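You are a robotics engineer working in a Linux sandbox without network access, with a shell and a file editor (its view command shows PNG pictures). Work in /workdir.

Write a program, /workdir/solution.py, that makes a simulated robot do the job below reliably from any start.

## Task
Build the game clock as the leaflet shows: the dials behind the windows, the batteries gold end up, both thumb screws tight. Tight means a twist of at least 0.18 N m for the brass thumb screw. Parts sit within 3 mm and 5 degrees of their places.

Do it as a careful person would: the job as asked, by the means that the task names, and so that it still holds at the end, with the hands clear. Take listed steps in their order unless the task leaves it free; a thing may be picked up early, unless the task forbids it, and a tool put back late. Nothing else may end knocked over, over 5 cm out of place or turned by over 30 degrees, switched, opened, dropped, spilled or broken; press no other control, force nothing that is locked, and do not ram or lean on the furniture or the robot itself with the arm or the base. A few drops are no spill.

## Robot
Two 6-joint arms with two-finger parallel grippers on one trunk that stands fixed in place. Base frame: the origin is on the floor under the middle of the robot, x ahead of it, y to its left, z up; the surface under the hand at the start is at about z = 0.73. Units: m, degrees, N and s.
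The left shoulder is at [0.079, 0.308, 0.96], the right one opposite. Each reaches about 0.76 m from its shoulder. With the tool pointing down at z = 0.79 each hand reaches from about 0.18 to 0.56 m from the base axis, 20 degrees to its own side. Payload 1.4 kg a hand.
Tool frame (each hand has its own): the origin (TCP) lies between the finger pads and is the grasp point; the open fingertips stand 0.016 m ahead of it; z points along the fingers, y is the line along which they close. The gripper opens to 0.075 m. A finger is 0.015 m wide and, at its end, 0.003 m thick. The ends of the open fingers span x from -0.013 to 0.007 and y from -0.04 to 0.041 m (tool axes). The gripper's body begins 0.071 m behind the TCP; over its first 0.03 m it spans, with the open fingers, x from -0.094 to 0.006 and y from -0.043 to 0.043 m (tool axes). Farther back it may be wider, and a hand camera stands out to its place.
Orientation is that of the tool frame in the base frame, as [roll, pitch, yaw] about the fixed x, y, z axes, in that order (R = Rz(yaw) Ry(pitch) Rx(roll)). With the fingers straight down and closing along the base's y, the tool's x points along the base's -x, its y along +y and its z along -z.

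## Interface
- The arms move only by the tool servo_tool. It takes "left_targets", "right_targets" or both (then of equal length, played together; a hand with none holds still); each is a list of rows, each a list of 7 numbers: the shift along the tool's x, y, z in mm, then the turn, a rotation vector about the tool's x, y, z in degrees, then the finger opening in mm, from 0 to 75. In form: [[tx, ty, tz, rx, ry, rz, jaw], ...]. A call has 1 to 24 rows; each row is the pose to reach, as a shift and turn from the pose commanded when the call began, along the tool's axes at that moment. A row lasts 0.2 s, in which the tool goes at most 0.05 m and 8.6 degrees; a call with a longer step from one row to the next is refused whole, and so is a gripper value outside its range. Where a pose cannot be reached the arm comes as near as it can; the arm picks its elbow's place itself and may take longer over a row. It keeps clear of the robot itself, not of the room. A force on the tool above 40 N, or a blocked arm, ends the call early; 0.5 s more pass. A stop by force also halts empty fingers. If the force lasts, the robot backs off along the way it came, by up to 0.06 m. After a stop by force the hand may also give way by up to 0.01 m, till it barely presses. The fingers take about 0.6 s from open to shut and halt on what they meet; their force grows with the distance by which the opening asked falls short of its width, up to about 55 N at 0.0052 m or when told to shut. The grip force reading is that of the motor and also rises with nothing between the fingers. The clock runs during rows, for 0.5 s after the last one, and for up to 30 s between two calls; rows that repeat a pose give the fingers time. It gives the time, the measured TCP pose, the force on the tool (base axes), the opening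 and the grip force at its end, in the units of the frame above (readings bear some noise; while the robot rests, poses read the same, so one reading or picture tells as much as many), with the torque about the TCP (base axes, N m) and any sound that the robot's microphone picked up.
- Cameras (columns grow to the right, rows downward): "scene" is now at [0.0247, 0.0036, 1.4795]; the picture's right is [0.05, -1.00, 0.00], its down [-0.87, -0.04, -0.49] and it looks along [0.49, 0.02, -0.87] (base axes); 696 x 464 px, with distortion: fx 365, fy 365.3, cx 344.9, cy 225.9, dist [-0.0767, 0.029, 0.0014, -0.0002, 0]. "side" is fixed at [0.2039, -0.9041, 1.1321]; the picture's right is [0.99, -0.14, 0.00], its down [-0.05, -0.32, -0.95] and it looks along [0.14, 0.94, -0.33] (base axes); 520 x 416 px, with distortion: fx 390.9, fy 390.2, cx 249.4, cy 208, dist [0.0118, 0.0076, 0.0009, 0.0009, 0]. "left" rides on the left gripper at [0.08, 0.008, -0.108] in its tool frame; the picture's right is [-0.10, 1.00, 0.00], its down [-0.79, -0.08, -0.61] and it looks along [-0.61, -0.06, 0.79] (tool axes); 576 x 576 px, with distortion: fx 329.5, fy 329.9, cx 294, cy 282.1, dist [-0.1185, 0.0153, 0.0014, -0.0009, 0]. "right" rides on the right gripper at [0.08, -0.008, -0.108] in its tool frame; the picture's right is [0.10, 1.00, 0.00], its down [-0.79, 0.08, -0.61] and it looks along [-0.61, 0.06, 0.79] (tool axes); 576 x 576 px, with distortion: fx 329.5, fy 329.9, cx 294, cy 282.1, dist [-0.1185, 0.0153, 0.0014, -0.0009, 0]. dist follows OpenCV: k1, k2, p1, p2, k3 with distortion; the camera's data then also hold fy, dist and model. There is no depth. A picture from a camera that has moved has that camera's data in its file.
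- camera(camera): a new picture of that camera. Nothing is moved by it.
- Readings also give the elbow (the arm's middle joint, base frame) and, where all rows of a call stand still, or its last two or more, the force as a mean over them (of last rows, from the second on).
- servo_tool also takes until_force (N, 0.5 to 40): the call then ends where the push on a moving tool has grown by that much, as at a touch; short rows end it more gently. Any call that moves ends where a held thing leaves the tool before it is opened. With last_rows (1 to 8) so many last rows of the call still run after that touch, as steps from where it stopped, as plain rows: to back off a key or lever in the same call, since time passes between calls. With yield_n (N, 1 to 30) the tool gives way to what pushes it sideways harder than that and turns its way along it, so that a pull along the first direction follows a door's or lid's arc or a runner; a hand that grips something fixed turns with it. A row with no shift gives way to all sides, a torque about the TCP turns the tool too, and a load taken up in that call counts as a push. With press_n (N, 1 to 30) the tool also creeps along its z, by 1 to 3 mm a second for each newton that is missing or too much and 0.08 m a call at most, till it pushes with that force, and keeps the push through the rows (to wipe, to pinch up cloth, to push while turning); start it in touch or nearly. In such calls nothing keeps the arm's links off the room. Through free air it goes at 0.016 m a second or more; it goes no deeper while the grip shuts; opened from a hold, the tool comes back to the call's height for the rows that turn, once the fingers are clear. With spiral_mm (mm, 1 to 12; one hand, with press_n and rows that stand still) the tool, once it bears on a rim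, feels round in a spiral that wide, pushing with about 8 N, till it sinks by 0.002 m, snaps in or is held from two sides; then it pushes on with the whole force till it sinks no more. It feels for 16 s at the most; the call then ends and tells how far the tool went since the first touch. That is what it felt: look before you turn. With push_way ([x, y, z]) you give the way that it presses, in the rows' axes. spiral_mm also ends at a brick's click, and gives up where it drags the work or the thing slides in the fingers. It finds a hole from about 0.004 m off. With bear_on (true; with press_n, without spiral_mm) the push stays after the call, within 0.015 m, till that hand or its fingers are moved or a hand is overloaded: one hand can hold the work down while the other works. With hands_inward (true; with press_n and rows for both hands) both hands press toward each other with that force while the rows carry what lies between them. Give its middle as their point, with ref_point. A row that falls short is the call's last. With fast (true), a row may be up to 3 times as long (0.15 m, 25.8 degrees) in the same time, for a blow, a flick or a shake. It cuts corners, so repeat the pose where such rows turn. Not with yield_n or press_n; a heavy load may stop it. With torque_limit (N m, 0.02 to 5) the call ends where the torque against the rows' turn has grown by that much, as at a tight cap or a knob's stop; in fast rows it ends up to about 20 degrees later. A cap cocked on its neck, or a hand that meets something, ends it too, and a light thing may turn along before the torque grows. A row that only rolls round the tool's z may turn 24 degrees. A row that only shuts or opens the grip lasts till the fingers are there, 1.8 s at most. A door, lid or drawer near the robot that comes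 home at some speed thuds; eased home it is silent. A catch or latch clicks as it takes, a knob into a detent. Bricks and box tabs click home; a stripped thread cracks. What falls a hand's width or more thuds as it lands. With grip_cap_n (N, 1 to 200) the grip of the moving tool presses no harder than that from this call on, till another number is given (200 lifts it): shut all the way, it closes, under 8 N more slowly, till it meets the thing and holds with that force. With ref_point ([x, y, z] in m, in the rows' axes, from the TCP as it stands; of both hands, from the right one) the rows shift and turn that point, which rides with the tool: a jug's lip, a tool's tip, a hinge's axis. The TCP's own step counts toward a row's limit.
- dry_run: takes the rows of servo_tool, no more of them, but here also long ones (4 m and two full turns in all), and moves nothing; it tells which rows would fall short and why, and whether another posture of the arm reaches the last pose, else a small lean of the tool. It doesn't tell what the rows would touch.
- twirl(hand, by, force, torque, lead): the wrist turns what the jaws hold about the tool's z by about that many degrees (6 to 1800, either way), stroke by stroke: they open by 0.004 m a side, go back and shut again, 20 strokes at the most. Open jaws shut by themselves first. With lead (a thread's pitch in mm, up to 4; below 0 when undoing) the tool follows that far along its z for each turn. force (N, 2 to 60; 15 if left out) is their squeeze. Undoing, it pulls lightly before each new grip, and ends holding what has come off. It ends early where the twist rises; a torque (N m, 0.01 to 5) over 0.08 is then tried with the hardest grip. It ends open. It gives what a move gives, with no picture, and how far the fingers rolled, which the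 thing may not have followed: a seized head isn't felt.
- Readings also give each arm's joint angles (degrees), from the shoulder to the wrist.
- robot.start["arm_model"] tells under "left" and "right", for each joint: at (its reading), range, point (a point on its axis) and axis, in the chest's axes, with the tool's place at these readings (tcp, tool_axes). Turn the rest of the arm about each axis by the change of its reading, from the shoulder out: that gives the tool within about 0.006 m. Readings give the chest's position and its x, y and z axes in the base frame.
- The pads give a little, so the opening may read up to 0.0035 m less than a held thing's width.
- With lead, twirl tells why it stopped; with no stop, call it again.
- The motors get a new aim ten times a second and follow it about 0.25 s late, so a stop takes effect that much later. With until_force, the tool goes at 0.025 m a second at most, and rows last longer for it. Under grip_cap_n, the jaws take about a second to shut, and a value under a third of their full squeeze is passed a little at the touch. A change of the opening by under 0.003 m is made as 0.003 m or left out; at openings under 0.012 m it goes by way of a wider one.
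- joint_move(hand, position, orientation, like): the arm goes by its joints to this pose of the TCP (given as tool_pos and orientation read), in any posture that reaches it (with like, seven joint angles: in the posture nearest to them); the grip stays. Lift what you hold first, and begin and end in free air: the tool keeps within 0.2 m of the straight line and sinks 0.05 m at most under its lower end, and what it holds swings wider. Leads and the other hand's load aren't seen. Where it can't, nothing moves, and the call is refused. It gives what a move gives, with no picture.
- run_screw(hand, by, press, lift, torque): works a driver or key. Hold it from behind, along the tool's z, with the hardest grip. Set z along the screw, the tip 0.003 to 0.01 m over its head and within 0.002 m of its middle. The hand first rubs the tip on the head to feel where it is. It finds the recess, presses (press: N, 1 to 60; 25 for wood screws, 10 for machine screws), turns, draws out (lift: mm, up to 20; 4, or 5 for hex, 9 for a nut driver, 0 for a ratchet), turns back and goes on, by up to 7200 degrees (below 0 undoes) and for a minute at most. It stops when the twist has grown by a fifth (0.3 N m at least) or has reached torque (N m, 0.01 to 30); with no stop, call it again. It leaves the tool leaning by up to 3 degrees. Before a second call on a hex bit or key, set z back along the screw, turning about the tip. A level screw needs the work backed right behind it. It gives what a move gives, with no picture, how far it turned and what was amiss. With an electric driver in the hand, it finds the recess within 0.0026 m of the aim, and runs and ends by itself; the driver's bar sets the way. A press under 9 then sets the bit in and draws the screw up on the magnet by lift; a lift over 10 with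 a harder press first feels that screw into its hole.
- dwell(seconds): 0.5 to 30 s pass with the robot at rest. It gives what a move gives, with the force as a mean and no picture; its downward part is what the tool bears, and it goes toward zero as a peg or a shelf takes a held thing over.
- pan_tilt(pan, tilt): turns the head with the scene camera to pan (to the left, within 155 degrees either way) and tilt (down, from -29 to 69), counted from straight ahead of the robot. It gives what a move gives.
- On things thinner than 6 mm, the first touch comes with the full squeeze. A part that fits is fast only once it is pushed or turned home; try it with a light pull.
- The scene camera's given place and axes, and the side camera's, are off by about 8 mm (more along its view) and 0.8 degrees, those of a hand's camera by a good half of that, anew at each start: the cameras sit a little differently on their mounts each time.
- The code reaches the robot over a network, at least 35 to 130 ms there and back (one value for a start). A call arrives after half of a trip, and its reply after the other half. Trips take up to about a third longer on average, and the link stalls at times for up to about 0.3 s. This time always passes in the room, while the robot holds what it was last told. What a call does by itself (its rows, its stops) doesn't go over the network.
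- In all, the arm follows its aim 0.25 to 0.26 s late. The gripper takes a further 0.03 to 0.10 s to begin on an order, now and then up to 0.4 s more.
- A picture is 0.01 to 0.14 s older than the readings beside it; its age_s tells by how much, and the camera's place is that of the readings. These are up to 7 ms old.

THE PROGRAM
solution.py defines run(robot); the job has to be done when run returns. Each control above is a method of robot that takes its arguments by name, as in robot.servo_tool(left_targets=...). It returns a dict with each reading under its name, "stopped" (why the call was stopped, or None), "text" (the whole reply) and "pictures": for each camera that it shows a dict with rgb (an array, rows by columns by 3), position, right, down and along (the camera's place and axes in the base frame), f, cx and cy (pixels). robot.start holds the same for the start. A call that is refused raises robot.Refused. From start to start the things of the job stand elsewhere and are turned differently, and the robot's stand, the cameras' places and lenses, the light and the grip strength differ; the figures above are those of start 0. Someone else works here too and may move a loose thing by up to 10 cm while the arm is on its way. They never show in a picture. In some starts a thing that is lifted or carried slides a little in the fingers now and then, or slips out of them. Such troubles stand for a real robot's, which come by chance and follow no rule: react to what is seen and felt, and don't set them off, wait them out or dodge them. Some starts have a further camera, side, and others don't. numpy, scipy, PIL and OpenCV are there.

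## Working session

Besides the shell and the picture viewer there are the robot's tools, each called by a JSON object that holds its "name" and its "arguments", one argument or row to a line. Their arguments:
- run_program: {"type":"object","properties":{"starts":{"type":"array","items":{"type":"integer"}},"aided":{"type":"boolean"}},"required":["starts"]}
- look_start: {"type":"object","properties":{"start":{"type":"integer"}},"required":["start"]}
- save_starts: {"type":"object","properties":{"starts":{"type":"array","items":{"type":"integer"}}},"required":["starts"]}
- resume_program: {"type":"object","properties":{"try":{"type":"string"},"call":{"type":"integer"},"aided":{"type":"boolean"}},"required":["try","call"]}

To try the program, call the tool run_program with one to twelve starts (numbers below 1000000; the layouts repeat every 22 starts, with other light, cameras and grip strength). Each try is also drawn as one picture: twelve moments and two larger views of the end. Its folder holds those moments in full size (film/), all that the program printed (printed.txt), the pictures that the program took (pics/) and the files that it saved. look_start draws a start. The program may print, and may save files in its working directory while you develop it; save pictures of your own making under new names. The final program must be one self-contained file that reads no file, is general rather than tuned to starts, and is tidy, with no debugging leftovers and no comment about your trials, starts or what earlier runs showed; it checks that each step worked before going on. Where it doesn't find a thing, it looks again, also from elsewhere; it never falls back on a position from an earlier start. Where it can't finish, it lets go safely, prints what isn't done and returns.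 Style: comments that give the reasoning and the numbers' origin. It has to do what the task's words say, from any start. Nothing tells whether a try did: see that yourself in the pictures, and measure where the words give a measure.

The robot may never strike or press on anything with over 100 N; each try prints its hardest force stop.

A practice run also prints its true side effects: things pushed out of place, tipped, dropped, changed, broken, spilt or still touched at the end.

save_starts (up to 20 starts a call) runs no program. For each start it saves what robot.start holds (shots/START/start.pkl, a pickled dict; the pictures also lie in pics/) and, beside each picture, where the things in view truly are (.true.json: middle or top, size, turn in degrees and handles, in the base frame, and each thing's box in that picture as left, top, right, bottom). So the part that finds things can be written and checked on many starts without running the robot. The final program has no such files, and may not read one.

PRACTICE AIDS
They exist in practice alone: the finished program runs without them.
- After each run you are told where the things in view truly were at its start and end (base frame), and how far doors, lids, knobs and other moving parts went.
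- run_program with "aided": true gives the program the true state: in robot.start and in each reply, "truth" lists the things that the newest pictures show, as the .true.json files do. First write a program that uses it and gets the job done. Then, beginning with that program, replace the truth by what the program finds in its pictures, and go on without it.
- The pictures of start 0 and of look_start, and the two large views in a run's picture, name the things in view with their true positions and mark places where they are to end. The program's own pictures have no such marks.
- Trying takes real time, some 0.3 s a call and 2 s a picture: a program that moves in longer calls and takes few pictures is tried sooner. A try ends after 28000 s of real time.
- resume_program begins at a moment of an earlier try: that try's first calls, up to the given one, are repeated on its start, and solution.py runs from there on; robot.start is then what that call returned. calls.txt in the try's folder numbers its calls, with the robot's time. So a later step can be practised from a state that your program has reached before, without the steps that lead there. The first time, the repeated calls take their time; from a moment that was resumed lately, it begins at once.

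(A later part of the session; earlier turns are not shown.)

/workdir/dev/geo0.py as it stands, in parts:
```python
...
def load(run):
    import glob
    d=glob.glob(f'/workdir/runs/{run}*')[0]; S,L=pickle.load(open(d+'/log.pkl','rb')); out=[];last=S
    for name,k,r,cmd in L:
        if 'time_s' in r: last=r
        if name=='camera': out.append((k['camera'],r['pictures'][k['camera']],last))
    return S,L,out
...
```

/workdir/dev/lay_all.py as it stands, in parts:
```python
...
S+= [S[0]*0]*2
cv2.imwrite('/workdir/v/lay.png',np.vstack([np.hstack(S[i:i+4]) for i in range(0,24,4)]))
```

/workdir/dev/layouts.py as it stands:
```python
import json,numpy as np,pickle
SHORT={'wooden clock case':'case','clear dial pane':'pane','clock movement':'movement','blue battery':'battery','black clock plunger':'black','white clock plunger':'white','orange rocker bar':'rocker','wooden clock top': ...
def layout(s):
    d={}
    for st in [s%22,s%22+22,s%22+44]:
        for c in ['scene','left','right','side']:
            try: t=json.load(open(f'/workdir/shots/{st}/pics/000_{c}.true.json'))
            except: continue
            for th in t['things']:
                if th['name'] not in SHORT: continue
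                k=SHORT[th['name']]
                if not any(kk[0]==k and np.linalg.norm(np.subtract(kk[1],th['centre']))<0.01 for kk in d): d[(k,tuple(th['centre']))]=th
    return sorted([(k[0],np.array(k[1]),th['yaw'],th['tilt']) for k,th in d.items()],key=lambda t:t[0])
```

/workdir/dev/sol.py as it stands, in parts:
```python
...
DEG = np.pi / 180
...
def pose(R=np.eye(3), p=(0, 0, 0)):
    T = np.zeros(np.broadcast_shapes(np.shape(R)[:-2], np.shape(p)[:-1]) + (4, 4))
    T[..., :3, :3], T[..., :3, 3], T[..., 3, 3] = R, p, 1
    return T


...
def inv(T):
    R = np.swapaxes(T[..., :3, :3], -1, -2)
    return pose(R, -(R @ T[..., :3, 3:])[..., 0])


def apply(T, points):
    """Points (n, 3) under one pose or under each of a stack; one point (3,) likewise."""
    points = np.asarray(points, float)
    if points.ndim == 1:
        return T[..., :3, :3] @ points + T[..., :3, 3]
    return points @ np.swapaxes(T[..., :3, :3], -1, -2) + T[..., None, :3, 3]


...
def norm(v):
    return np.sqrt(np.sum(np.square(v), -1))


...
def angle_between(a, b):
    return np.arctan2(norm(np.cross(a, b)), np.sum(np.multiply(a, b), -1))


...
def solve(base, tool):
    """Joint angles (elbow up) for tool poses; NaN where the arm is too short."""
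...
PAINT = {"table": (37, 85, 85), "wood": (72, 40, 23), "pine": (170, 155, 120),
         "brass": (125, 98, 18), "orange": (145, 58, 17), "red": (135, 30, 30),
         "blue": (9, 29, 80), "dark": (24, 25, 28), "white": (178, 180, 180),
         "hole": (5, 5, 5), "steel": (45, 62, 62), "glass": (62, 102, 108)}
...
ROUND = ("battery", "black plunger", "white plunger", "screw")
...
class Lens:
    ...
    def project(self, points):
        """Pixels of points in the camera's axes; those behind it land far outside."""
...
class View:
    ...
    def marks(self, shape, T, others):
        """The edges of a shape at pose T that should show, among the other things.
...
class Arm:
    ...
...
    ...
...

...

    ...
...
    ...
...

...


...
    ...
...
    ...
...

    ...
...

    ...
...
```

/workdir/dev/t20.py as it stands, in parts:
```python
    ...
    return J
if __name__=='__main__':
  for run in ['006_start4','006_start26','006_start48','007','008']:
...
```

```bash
        area *= AGREE[shape.tint].any(1)
        label = lookup(self.labels, self.lens.project(seen))
        shows = area * (label != UNSEEN) * (cast(others, rays)[0] > seen[:, 2] - MM)
        return shows @ AGREE[shape.tint, label] / (shows.sum() + 1e-12), shows.sum() / (area.sum() + 1e-12)

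    def guess(self, kind, rest, blob, labels, camera, rng):
        """The place and turn on the table at which a kind, lying so, best explains a blob."""
        shape = SHAPES[kind]
        sign = next(COLOURS.index(colour) for colour, kinds in SIGNS.items() if kind in kinds)
        key = apply(rest, shape.skin[shape.tint == sign].mean(0))
        way = camera[:3, :3] @ self.lens.rays(blob.mean(0))[0]
        spot = camera[:3, 3] + way * (TABLE + key[2] - camera[2, 3]) / min(way[2], -0.05)
        size = np.r_[[0.25 * shape.skin[shape.tint == sign].std(0).max() + 2 * MM] * 2, 0.2]
        count = 24 if kind in ROUND and abs(rest[2, 2]) > 0.99 else 96
        tries = np.c_[spot[:2] + rng.normal(0, 2 * size[0], (count, 2)), np.arange(count) * 2 * np.pi / count]
        for shrink in (1.2, 0.7, 0.4, 0.2, 0):
            poses = pose(about(Z, tries[:, 2]), np.c_[tries[:, :2], np.full(len(tries), TABLE)])
            poses = poses @ shifted(rest, -key * (1, 1, 0))
            score = self.match(shape, inv(camera) @ poses, labels)
            best = tries[np.argsort(-score)[:count // 12]]
            tries = np.vstack([best, np.repeat(best, 7, 0) + rng.normal(0, size * shrink, (7 * len(best), 3))])
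        return score.max(), poses[score.argmax()]
E
cat > 45_arm.py <<'E'
# ------------------------------------------------------------------------ model of an arm

# A finger in the tool frame (mm), measured with the other hand's camera. At each z: the x of
# its slanted far edge and its thickness; the edge near the camera runs straight along z.
FINGER = np.array([(16, -6, 2.5), (0, -18, 4.5), (-12, -27, 7), (-35, -44, 14.5), (-59, -62, 25),
                   (-75, -85, 25)]) * MM
FINGER_NEAR = 6.5 * MM


def finger(z):
    return (np.interp(-z, -FINGER[:, 0], FINGER[:, k]) for k in (1, 2))


class Arm:
    """Where an arm truly is, from its readings and from the errors found so far.

    The errors come in six groups of six. For each joint: a fixed offset, sag in proportion
    to the hand's lever, play that falls to the side of the last motion, and a drift that
    takes up the rest and is forgotten as the arm moves on. Then the small displacements of
    the arm's base and of the camera on its mount.
    """
    DOUBT = np.r_[np.array([0.8, 0.8, 0.8, 2, 2, 2, 0.01, 0.3, 0.3, 0.3, 0.3, 0.1,
                            0.15, 0.05, 0.05, 0.08, 0.1, 0.1, 0.08, 0.08, 0.08, 0.1, 0.1, 0.1]) * DEG,
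                  np.sqrt(np.diag(spread(1, (0.15, 0.15, 0.01)))), np.sqrt(np.diag(spread(5, 0.5)))]

    def __init__(self, name, slot, start):
        self.name, self.slots = name, slice(slot, slot + 36)
        points = np.add(start["arm_model"][name]["point"], start["chest position"])
        self.base = pose(p=np.round((*points[0, :2], points[1, 2]), 3))
        self.errors, self.side, self.q = np.zeros((6, 6)), np.zeros(6), None
        self.read(start)
        picture = start["pictures"][name]
        axes = Rotation.from_matrix(np.c_[picture["right"], picture["down"], picture["along"]])
        self.mount = inv(chain(self.base, self.q)[-1]) @ pose(axes.as_matrix(), picture["position"])
        self.lens, self.exposure, self.gauged = Lens(picture), PAINT["table"][1], []

    def read(self, reply):
        """Takes the motors' angles from the tool's pose, which is given more finely than they."""
        R = Rotation.from_euler("xyz", reply[self.name + "_orientation"], degrees=True).as_matrix()
        q = solve(self.base, pose(R, reply[self.name + "_tool_pos"]))
        if np.isnan(q).any():
            mirror = -1 if self.name == "left" else 1
            q = (np.delete(reply[self.name + "_joint angles"], 2) - (0, 0, 90, 90, 90, 0)) * DEG
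            q *= (mirror, 1, 1, 1, -mirror, -mirror)
        self.q, self.width = q, max(reply[self.name + "_width"], 0)

    def lever(self, q):
        frames = chain(self.base, q)
        return levers(frames, apply(frames[-1], (-0.04, 0, -0.1)), -Z / 0.3)

    def bend(self, q, side):
        offset, sag, play, drift = self.errors[:4]
        return offset + sag * self.lever(q) + play * side + drift

    def frames(self, q=None, side=0):
        """The true frames at these motor angles, or as the arm stands."""
        if q is None:
            q, side = self.q, self.side
        return chain(self.base @ nudge(self.errors[4]), q + self.bend(q, side))

    def tool(self, q=None, side=0):
        return self.frames(q, side)[-1]

    def angles(self, tool, side=0):
        """The motor angles that bring the tool to these true poses."""
        q = solve(self.base @ nudge(self.errors[4]), tool)
        known = np.nan_to_num(q)
        return q - self.bend(known - self.errors[0], side)

    def eye(self):
        return self.mount @ nudge(self.errors[5])

    def camera(self):
        return self.tool() @ self.eye()

    def sway(self, camera=False):
        """The motion of the tool or the camera, in base axes, for each of the errors."""
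        J = jacobian(self.frames())
        return np.hstack([J, J * self.lever(self.q), J * self.side, J, adjoint(self.base),
                          adjoint(self.camera()) * camera])

    def mask(self, width, margin):
        """The pixels that the hand covers; below the fingers' roots nothing is of use."""
        mask = np.zeros(self.lens.size[::-1], np.uint8)
        for side in (-1, 1):
            rings = [[(x, side * (width / 2 + y), z) for x in (far, FINGER_NEAR) for y in (0, thick)]
                     for z, far, thick in FINGER[:5]]
            rings = self.lens.project(apply(inv(self.eye()), np.array(rings))).round().astype(np.int32)
            for pair in zip(rings, rings[1:]):
                hull = cv2.convexHull(np.vstack(pair))
                cv2.fillConvexPoly(mask, hull, 1)
                cv2.polylines(mask, [hull], True, 1, 2 * margin + 1)
        root = self.lens.project(apply(inv(self.eye()), (FINGER_NEAR, 0, FINGER[4, 0])))
        mask[int(root[1]) - 15:] = mask[:3] = mask[:, :3] = mask[:, -3:] = 1
        return mask > 0

    def finger_marks(self, T):
        """The outline of the fingertips, as marks for View.align; T is the tool in the camera."""
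        z = np.linspace(14, -10, 13) * MM
        far, thick = finger(z)
        points, across = [], []
        for side in (-1, 1):
            outer = np.c_[0 * z + FINGER_NEAR, side * (self.width / 2 + thick), z]
            inner = np.c_[far, 0 * z + side * self.width / 2, z]
            tip = np.array([FINGER_NEAR, side * (self.width / 2 + FINGER[0, 2] / 2), FINGER[0, 0]])
            lines = [(outer, side * Y), (tip + np.outer(np.linspace(-0.4, 0.4, 5), Y * MM), Z)]
            for line, outward in lines + [(inner, -side * Y)] * (self.width > 0.03):
                way = unit(np.cross(line - inv(T)[:3, 3], np.gradient(line, axis=0)))
                points.append(line)
                across.append(way * np.sign(way @ outward)[:, None])
        points = np.vstack(points)
        step = PAINT_MIX[COLOURS.index("table")] - PAINT_MIX[COLOURS.index("dark")]
        return points, np.vstack(across), step + 0 * points, np.zeros(len(points), bool)
E
cat > 50_world.py <<'E'
# ---------------------------------------------------------------------------------- world

class Thing:
    """A part or a holder. Its pose counts from its parent: the base, an arm's tool or a thing."""

    def __init__(self, kind, slot, local):
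        self.kind, self.shape, self.slots = kind, SHAPES[kind], slice(slot, slot + 6)
        self.local, self.parent = local, None
        self.belief = 1  # grows with each sighting, falls when it is missed in plain view
        self.facing = 0  # evidence that it is not turned end for end
        self.seen = -1  # the number of the last picture that showed it

    def pose(self):
        if self.parent is None:
            return self.local
        return (self.parent.tool() if isinstance(self.parent, Arm) else self.parent.pose()) @ self.local

    def middle(self):
        return apply(self.pose(), self.shape.middle)


class World:
    """All that is known: a Kalman filter over the arms' errors and the things' poses."""
    ROOM = 40  # things, with some to spare for false ones

    def __init__(self, start):
        self.arms = [Arm("left", 0, start), Arm("right", 36, start)]
        self.things, self.pictures = [], 0
        self.P = np.diag(np.r_[Arm.DOUBT, Arm.DOUBT, np.zeros(6 * self.ROOM)] ** 2)
        self.rng = np.random.default_rng(0)

    # -- the filter

    def sway(self, owner, camera=False):
        """The motion of a tool, a camera or a thing, in base axes, for each error."""
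        M = np.zeros((6, len(self.P)))
        if isinstance(owner, Arm):
            M[:, owner.slots] = owner.sway(camera)
        elif owner is not None:
            M = self.sway(owner.parent)
            M[:, owner.slots] += adjoint(owner.pose())
        return M

    def update(self, H, matrix, vector):
        """Takes in information (matrix, vector) on the motion H @ errors."""
        PH = self.P @ H.T
        gain = PH @ np.linalg.inv(np.eye(len(H)) + matrix @ H @ PH)
        change = gain @ vector
        self.P -= gain @ matrix @ PH.T
        self.P = (self.P + self.P.T) / 2
        for arm in self.arms:
            arm.errors += change[arm.slots].reshape(6, 6)
        for thing in self.things:
            thing.local = thing.local @ nudge(change[thing.slots])

    def moved(self, arm, travel):
        """Forgets an arm's drift after so much joint travel; it holds for about 30 degrees."""
        keep = np.exp(-travel / (30 * DEG))
        drift = np.arange(18, 24) + arm.slots.start
        arm.errors[3] *= keep
        self.P[drift] *= keep
        self.P[:, drift] *= keep
        self.P[drift, drift] += (1 - keep ** 2) * Arm.DOUBT[18:24] ** 2

    def unsettle(self, thing, covariance, axes=np.eye(3)):
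        """Adds doubt about a thing's pose: a motion about its middle, along these base axes."""
        A = adjoint(inv(thing.pose()) @ pose(axes, thing.middle()))
        self.P[thing.slots, thing.slots] += A @ covariance @ A.T

    def attach(self, thing, parent):
        """Gives a thing a new parent where it is, and carries the errors over."""
        T = thing.pose()
        H = adjoint(inv(T)) @ (self.sway(thing) - self.sway(parent))
        self.P[thing.slots] = H @ self.P
        self.P[:, thing.slots] = self.P @ H.T
        thing.parent, thing.local = parent, np.eye(4)
        thing.local = inv(thing.pose()) @ T

    def reset(self, thing, T, covariance, parent=None):
        """Starts a thing's estimate anew at pose T."""
        thing.parent, thing.local = parent, np.eye(4)
        thing.local = inv(thing.pose()) @ T
        self.P[thing.slots] = self.P[:, thing.slots] = 0
        self.unsettle(thing, covariance)

    def add(self, kind, T, covariance, parent=None):
        used = {thing.slots.start for thing in self.things}
        thing = Thing(kind, min(set(range(72, len(self.P), 6)) - used), T)
        self.things.append(thing)
        self.reset(thing, T, covariance, parent)
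        return thing

    def forget(self, thing):
        for child in self.children(thing):
            self.forget(child)
        self.things.remove(thing)

    def children(self, parent):
        return [thing for thing in self.things if thing.parent is parent]

    def named(self, *kinds):
        return sorted((t for t in self.things if t.kind in kinds), key=lambda t: -t.belief)

    # -- pictures

    def scene(self, arm, without=None):
        """What can hide something from an arm's camera, in that camera's axes."""
        back = inv(arm.camera())
        return [(t.shape, back @ t.pose()) for t in self.things if t is not without and t.kind != "pane"]

    def gauge(self, arm, view):
        """Finds the camera's place on its mount from the fingertips, when table is behind them."""
        T = inv(arm.eye())
        if sum(abs(width - arm.width) < 0.02 for width in arm.gauged) >= 2 or self.children(arm):
            return
        pixels = arm.lens.project(apply(T, arm.finger_marks(T)[0]))
        behind = lookup(view.colours, pixels[:, None] + grid((-20, 0, 20), (-25, -10)))
        if np.mean(behind == COLOURS.index("table")) < 0.65 or \
                np.mean(np.isin(behind, (COLOURS.index("table"), COLOURS.index("dark")))) < 0.97:
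            return
        H = adjoint(inv(arm.tool())) @ (self.sway(arm) - self.sway(arm, True))
        found = view.align(arm.finger_marks, T, H @ self.P @ H.T + spread(0.05, 0.02), self.rng)
        if found and found[3] > 0.8:
            self.update(H, *found[1:3])
            arm.gauged.append(arm.width)

    def sight(self, arm, view, thing, near=None):
        """Fits a thing to a picture. True if it is found, False if it is missed in plain view,
        None if the picture can't tell. near (mm) bounds the search across the line of sight."""
        T, others = inv(arm.camera()) @ thing.pose(), self.scene(arm, thing)
        H = adjoint(inv(thing.pose())) @ (self.sway(thing) - self.sway(arm, True))
        prior = H @ self.P @ H.T + spread(0.05, 0.02)
        if near:
            sideways = (adjoint(inv(pose(swing(Z, apply(T, thing.shape.middle)),
                                         apply(T, thing.shape.middle))) @ T))[:2] / (near * MM)
            prior = np.linalg.inv(np.linalg.inv(prior) + sideways.T @ sideways)
        found = view.align(lambda at: view.marks(thing.shape, at, others), T, prior, self.rng)
        if found is None:
            return None
        motion, matrix, vector, support = found
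        agree, share = view.check(thing.shape, T @ nudge(motion), others)
        surprise = motion @ np.linalg.solve(prior, motion)
        self.note(arm, view, thing, T @ nudge(motion), support, agree, share, surprise, near)  # DEV
        if thing.kind == "pane":
            good = support > 0.45
        else:
            good = support > 0.55 and agree > 0.3 and share > (0.55 if near else 0.15)
        if not good or surprise > 30:
            return False if share > 0.6 else None
        self.update(H, matrix, vector)
        thing.seen = self.pictures
        return True

    def turn_over(self, arm, view, thing):
        """The case fits its outline either way round; its windows and wells tell which is right."""
        T, others = inv(arm.camera()) @ thing.pose(), self.scene(arm, thing)
        flip = pose(about(Z, np.pi))
        as_is, flipped = (view.check(thing.shape, T @ F, others) for F in (np.eye(4), flip))
        thing.facing += (as_is[0] - flipped[0]) * as_is[1]
        if thing.facing < 0:
            A = adjoint(flip)
            thing.local, thing.facing = thing.local @ flip, -thing.facing
            self.P[thing.slots] = A @ self.P[thing.slots]
            self.P[:, thing.slots] = self.P[:, thing.slots] @ A.T

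    def slack(self, kind, T):
        """The doubt about a new thing's pose. One that touches another may lean or stand on it."""
        points = apply(T, SHAPES[kind].body)
        touches = SHAPES[kind].radius < 0.07 and any(
            t.shape.distance(apply(inv(t.pose()), points)).min() < 5 * MM
            for t in self.things if t.kind != kind and t.shape.radius > 0.05)
        tilt = 12 if touches else 2 if kind == "screw" else 0.3 if kind in ROUND else 0.1
        return spread((30, 30, 6 if touches else 0.15), (tilt, tilt, 10))

    def discover(self, arm, view, colour):
        """Tries the kinds that this colour stands for on each blob that nothing explains."""
        labels = view.labels.copy()
        for thing in self.things:
            if thing.kind != "pane" and (thing.seen == self.pictures or thing.parent or thing.hidden):
                labels[view.outline(thing.shape, inv(arm.camera()) @ thing.pose(), 3)] = UNSEEN
        count, blobs, boxes, _ = cv2.connectedComponentsWithStats(
            cv2.morphologyEx((labels == COLOURS.index(colour)).astype(np.uint8), cv2.MORPH_OPEN, np.ones((2, 2))))
        for i in 1 + np.argsort(-boxes[1:count, 4])[:8]:
            left, top, width, height, area = boxes[i]
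            window = np.s_[max(top - 6, 0):top + height + 6, max(left - 6, 0):left + width + 6]
            inside = (blobs[window] == i).astype(np.uint8)
            rim = labels[window][cv2.dilate(inside, np.ones((11, 11))) > cv2.dilate(inside, np.ones((5, 5)))]
            # Things stand on the table; pictures of them on the leaflet have white all round.
            ground = np.isin(rim, [COLOURS.index(c) for c in ("table", "dark")[:1 + (colour == "red")]])
            blob = np.argwhere(inside)[:, ::-1] + (window[1].start, window[0].start)
            way = arm.camera()[:3, :3] @ arm.lens.rays(blob.mean(0))[0]
            depth = (TABLE + 0.03 - arm.camera()[2, 3]) / min(way[2], -1e-3)
            size = area * (depth / arm.lens.f[0]) ** 2
            if area < 14 or ground.mean() < 0.2 or depth * norm(way) > 0.75 or \
                    not SIZES[colour][0] < size / MM ** 2 < SIZES[colour][1]:
                continue
            guesses = [(*view.guess(kind, rest, blob, labels, arm.camera(), self.rng), kind, n)
                       for kind in SIGNS[colour] for n, rest in enumerate(RESTING[kind])]
            # The usual way of lying is tried first, unless another fits clearly better.
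            guesses.sort(key=lambda guess: -guess[0] * (0.8 if guess[3] else 1))
            for score, T, kind, _ in guesses[:2]:
                if score > 0.35 * area and self.admit(arm, view, kind, T):
                    break

    def admit(self, arm, view, kind, T):
        """Takes in a guess if its edges bear it out: as a known thing nearby, or as a new one."""
        if len(self.things) > self.ROOM - 2:
            self.forget(min(self.children(None), key=lambda t: t.belief))
        middle = apply(T, SHAPES[kind].middle)
        rivals = [t for t in self.children(None) if t.seen < self.pictures and
                  any(t.kind in kinds and kind in kinds for kinds in SIGNS.values()) and
                  norm(t.middle() - middle) < 0.02 + 0.3 * t.shape.radius]
        for rival in rivals:
            self.things.remove(rival)
        self.things += rivals
        thing = self.add(kind, T, self.slack(kind, T))
        self.things = [t for t in self.things if t not in rivals]
        found = self.sight(arm, view, thing, near=3 + 30 * thing.shape.radius)
        self.things += rivals
        if not found:
            self.forget(thing)
            return False
        for rival in rivals:
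            thing.belief = max(thing.belief, rival.belief)
            self.forget(rival)
        return True

    def digest(self, arm, picture):
        """Takes in a picture of an arm's camera, made where the arm now stands."""
        self.pictures += 1
        view = View(picture, arm.lens, arm.exposure)
        arm.exposure = view.exposure
        self.gauge(arm, view)
        view.hide(arm.mask(arm.width, 3 if arm.gauged else 18))
        for thing in self.things:
            thing.hidden = False
        for thing in sorted(self.things, key=lambda t: (t.kind == "pane", -t.shape.radius)):
            found = self.sight(arm, view, thing)
            thing.hidden = found is None
            thing.belief = min(thing.belief + {True: 1, None: 0, False: -2}[found], 4)
        for colour in SIGNS:
            self.discover(arm, view, colour)
        for thing in self.named("case"):
            if thing.seen == self.pictures and not self.children(thing):
                self.turn_over(arm, view, thing)
        for thing in self.children(None):
            if thing.belief <= 0:
                self.forget(thing)
        return view

    def note(self, *a):  # DEV
        pass  # DEV
E
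cat >> 35_parts.py <<'E'

# The least and the most that a blob of such a colour covers (square mm).
SIZES = {"wood": (3000, 90000), "pine": (1200, 50000), "red": (40, 900), "orange": (300, 4000),
         "blue": (30, 1800), "brass": (120, 1600), "white": (180, 1800), "dark": (180, 1800)}
E
cat > ../build.py <<'E'
import glob,sys,re
final=len(sys.argv)>1 and sys.argv[1]=='final'
parts=[]
for f in sorted(glob.glob('/workdir/src/*.py')):
    s=open(f).read()
    if final: s=''.join(l for l in s.splitlines(True) if not l.rstrip().endswith('# DEV'))
    parts.append(s.strip('\n')+'\n')
s=re.sub(r'\n{4,}','\n\n\n','\n\n'.join(parts))
if final: open('/workdir/solution.py','w').write(s)
else: open('/workdir/dev/sol.py','w').write(s)
E
cd ..; python build.py; cd dev; time python -c "
import sol
for k,s in sol.SHAPES.items(): print(k,len(s.skin),len(s.body),[round(float(T[2,3]),4) for T in sol.RESTING[k]])"
```

```text
case 717 610 [-0.0]
pane 304 292 [-0.0]
movement 526 505 [-0.0, 0.015, 0.015, 0.032, 0.032]
battery 293 221 [-0.0, 0.007]
rocker 114 160 [-0.0, 0.006]
top 279 254 [-0.0]
black plunger 295 196 [-0.0, 0.0038, 0.04]
white plunger 295 196 [-0.0, 0.0038, 0.04]
screw 350 234 [0.0032, 0.012, 0.031]
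holder 258 254 [-0.0]
rocker rest 318 324 [-0.0]
pane holder 258 216 [-0.0]
real	0m1.251s
user	0m1.067s
sys	0m0.265s
```

```bash
cd /workdir/dev; cat > rp.py <<'E'
"""replay old-style logs through the World"""
import sys,glob,pickle,time,cv2,numpy as np
from sol import *
import sol
from layouts import layout
np.set_printoptions(precision=2,suppress=True,linewidth=200)
K={'black':'black plunger','white':'white plunger','rest':'rocker rest','stand':'pane holder'}
BANDS=np.array([.25,.8,.55,.5,.45,.35])*DEG
def save(f,im): cv2.imwrite('/workdir/v/'+f+'.png',np.ascontiguousarray(im[...,::-1]))
def bright(rgb,ex): return np.clip((rgb/(ex*2.3))**.7*255,0,255).astype(np.uint8)
def draw(w,arm,view,rgb,s=1,box=None):
    im=cv2.resize(bright(rgb,view.exposure),None,fx=s,fy=s,interpolation=cv2.INTER_CUBIC)
    for t in w.things:
        T=inv(arm.camera())@t.pose();m=view.marks(t.shape,T,w.scene(arm,t));uv=arm.lens.project(apply(T,m[0]))
        for u,v in uv: cv2.circle(im,(int(((u+.5)*s-.5)*16),int(((v+.5)*s-.5)*16)),8,(255,0,255) if t.seen==w.pictures else (255,255,0),-1,cv2.LINE_AA,4)
        if len(uv): cv2.putText(im,t.kind,tuple((uv.mean(0)*s).astype(int)),0,.4,(255,255,255))
    if arm.gauged:
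      T=inv(arm.eye())
      for u,v in arm.lens.project(apply(T,arm.finger_marks(T)[0])): cv2.circle(im,(int(((u+.5)*s-.5)*16),int(((v+.5)*s-.5)*16)),8,(0,255,0),-1,cv2.LINE_AA,4)
    return im
def labels(view): return np.array(list(PAINT.values())+[(90,0,90)],np.uint8)[view.labels]
def compare(w,s,verbose=True):
    L=layout(s);used=[];bad=[]
    for k,c,yaw,tilt in L:
        k=K.get(k,k);C=[t for t in w.named(k)]
        t=min(C,key=lambda t:norm(t.middle()-c)) if C else None
        if t is None or norm(t.middle()-c)>.03: bad.append('MISS %s %s'%(k,c[:2]));continue
        used.append(t);T=t.pose();y=np.degrees(np.arctan2(T[1,0],T[0,0]));per=360 if k in('case','movement') else 180
        dy=0 if k in ROUND else (y-yaw+per/2)%per-per/2;dt=np.degrees(angle_between(T[:3,2],Z))-tilt;d=(t.middle()-c)*1000
        line='%s %s yaw %.1f tilt %.1f b%d'%(k,np.round(d,1),dy,dt,t.belief)
        if verbose: print('  ',line)
        elif norm(d)>5 or abs(dy)>3 or abs(dt)>5: bad.append(line)
    bad+=['FALSE %s %s b%d'%(t.kind,t.middle(),t.belief) for t in w.things if t not in used]
    return bad
def replay(run,each=None,log=False,limit=999):
    S,L=pickle.load(open(glob.glob(f'/workdir/runs/{run}*')[0]+'/log.pkl','rb'));w=World(S);n=0
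    if log: w.note=lambda arm,view,t,T,*a:print('     ',t.kind,np.round(a[:4],2),a[4] and 'new')
    for name,k,r,cmd in L:
        if 'time_s' in r:
            for a in w.arms:
                q=a.q;a.read(r);w.moved(a,norm(a.q-q));a.side=np.clip(np.nan_to_num(solve(a.base,pose(cmd[a.name][1],cmd[a.name][0]))-a.q)/BANDS*2,-1,1)
        if name=='camera' and k['camera']!='scene':
            a=w.arms[k['camera']=='right'];p=r['pictures'][a.name]
            if log: print('view',n)
            v=w.digest(a,p);n+=1
            if each: each(w,a,v,p)
            if n>=limit: break
    return w
if __name__=='__main__':
    ims=[];t0=time.time()
    w=replay('004',lambda w,a,v,p:ims.append(np.hstack([draw(w,a,v,p['rgb'])[:390],labels(v)[:390:2,::2].repeat(2,0)])),log=True,limit=6)
    print(time.time()-t0);print(compare(w,4));print(w.arms[0].errors[0]/DEG,w.arms[0].errors[5]*np.r_[[1000]*3,[57.3]*3],w.arms[0].gauged)
    save('a',np.vstack([np.hstack(ims[i:i+2]) for i in(0,2,4)]))
E
OMP_NUM_THREADS=1 python rp.py
```

```text
view 0
      case [0.54 0.85 0.54 0.85] new
      top [0.05 0.5  0.79 0.57] new
      case [0.16 0.07 0.27 1.89] new
      top [0.73 0.93 0.63 1.11] new
      case [0.15 0.23 0.51 0.53] new
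      top [0.08 0.52 0.9  0.91] new
      rocker rest [0.99 0.86 1.   1.13] new
      holder [0.97 1.   0.87 4.31] new
      movement [0.87 0.96 0.81 2.37] new
      rocker [1.   1.   0.41 0.5 ] new
      rocker [0.65 1.   0.45 0.52] new
      screw [0.73 0.92 1.   0.08] new
view 1
      top [0.78 0.92 0.46 1.28] None
      holder [0.8  0.87 0.62 1.54] None
      rocker rest [1.   0.83 0.73 2.17] None
      movement [ 0.   -0.7   0.02  0.27] None
      screw [0.64 0.86 1.   2.82] None
      case [0.82 0.61 0.69 7.2 ] new
      case [0.55 0.83 0.67 1.84] new
      screw [0.73 0.68 1.   0.41] new
view 2
      case [0.52 0.85 0.69 2.49] None
      case [0.53 0.86 0.67 2.12] None
      top [0.74 0.88 0.37 0.6 ] None
      holder [0.98 0.96 0.45 0.31] None
      rocker rest [0.99 0.76 0.24 1.88] None
      screw [0.56 0.84 1.   0.49] None
      screw [0.68 0.66 1.   0.23] None
      case [0.53 0.84 0.71 5.07] new
      top [0.19 0.44 0.9  0.4 ] new
      case [0.83 0.64 0.69 6.44] new
view 3
      case [0.57 0.81 0.75 3.85] None
      top [0.48 0.9  0.08 0.18] None
      holder [0.99 1.   0.85 0.79] None
      rocker rest [0.92 0.85 0.77 0.81] None
      screw [0.49 0.82 1.   0.37] None
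      screw [0.72 0.65 1.   1.02] None
      screw [0.51 0.79 1.   0.25] new
      screw [0.45 0.79 1.   2.31] new
      black plunger [0.29 0.65 0.53 0.29] new
      black plunger [0.72 0.44 0.6  0.53] new
view 4
      case [ 0.73  0.8   0.83 16.67] None
      rocker rest [0.74 0.91 0.75 7.15] None
      movement [0.69 0.85 0.65 3.03] None
      rocker [1.   0.47 1.   0.26] new
      screw [0.39 0.39 0.92 0.34] new
      screw [0.32 0.39 0.94 1.15] new
view 5
      case [0.78 0.68 0.71 1.47] None
      rocker [1.   0.45 0.89 0.62] None
      rocker rest [0.92 0.9  0.34 0.55] None
      movement [ 0.78  0.25  0.91 14.04] None
      screw [0.27 0.52 1.   2.37] None
      movement [0.82 0.25 0.91 0.56] new
      screw [0.61 0.76 1.   0.41] new
      screw [0.33 0.37 0.89 0.85] new
      screw [0.43 0.41 0.99 1.41] new
      white plunger [0.34 1.   0.78 0.04] new
      black plunger [0.76 0.74 1.   2.79] new
2.5927343368530273
   black plunger [ 5.1  3.  -0. ] yaw 0.0 tilt 0.1 b1
   case [6.9 1.5 1.1] yaw 0.3 tilt 0.1 b4
   rocker rest [ 7.   1.2 -0.1] yaw 0.6 tilt 0.1 b4
   rocker [6.6 1.1 0. ] yaw 0.1 tilt 0.0 b2
   screw [6.1 1.  0.5] yaw 0.0 tilt 0.8 b1
   screw [6.3 7.1 0.3] yaw 0.0 tilt 1.8 b3
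   top [11.5 -1.  -0.5] yaw 0.3 tilt 0.0 b3
['MISS battery [0.25 0.3 ]', 'MISS battery [0.56 0.1 ]', 'MISS holder [ 0.31 -0.23]', 'MISS holder [0.31 0.37]', 'MISS movement [0.32 0.23]', 'MISS movement [ 0.59 -0.03]', 'MISS pane [0.51 0.36]', 'MISS pane holder [0.51 0.36]', 'MISS white plunger [ 0.4  -0.19]', 'FALSE holder [0.52 0.35 0.74] b4', 'FALSE black plunger [ 0.63 -0.1   0.74] b1']
[-0.14  0.25 -0.77 -0.47  0.95 -0.79] [ 1.9  -2.54 -7.85  0.05  0.13  0.53] []
```

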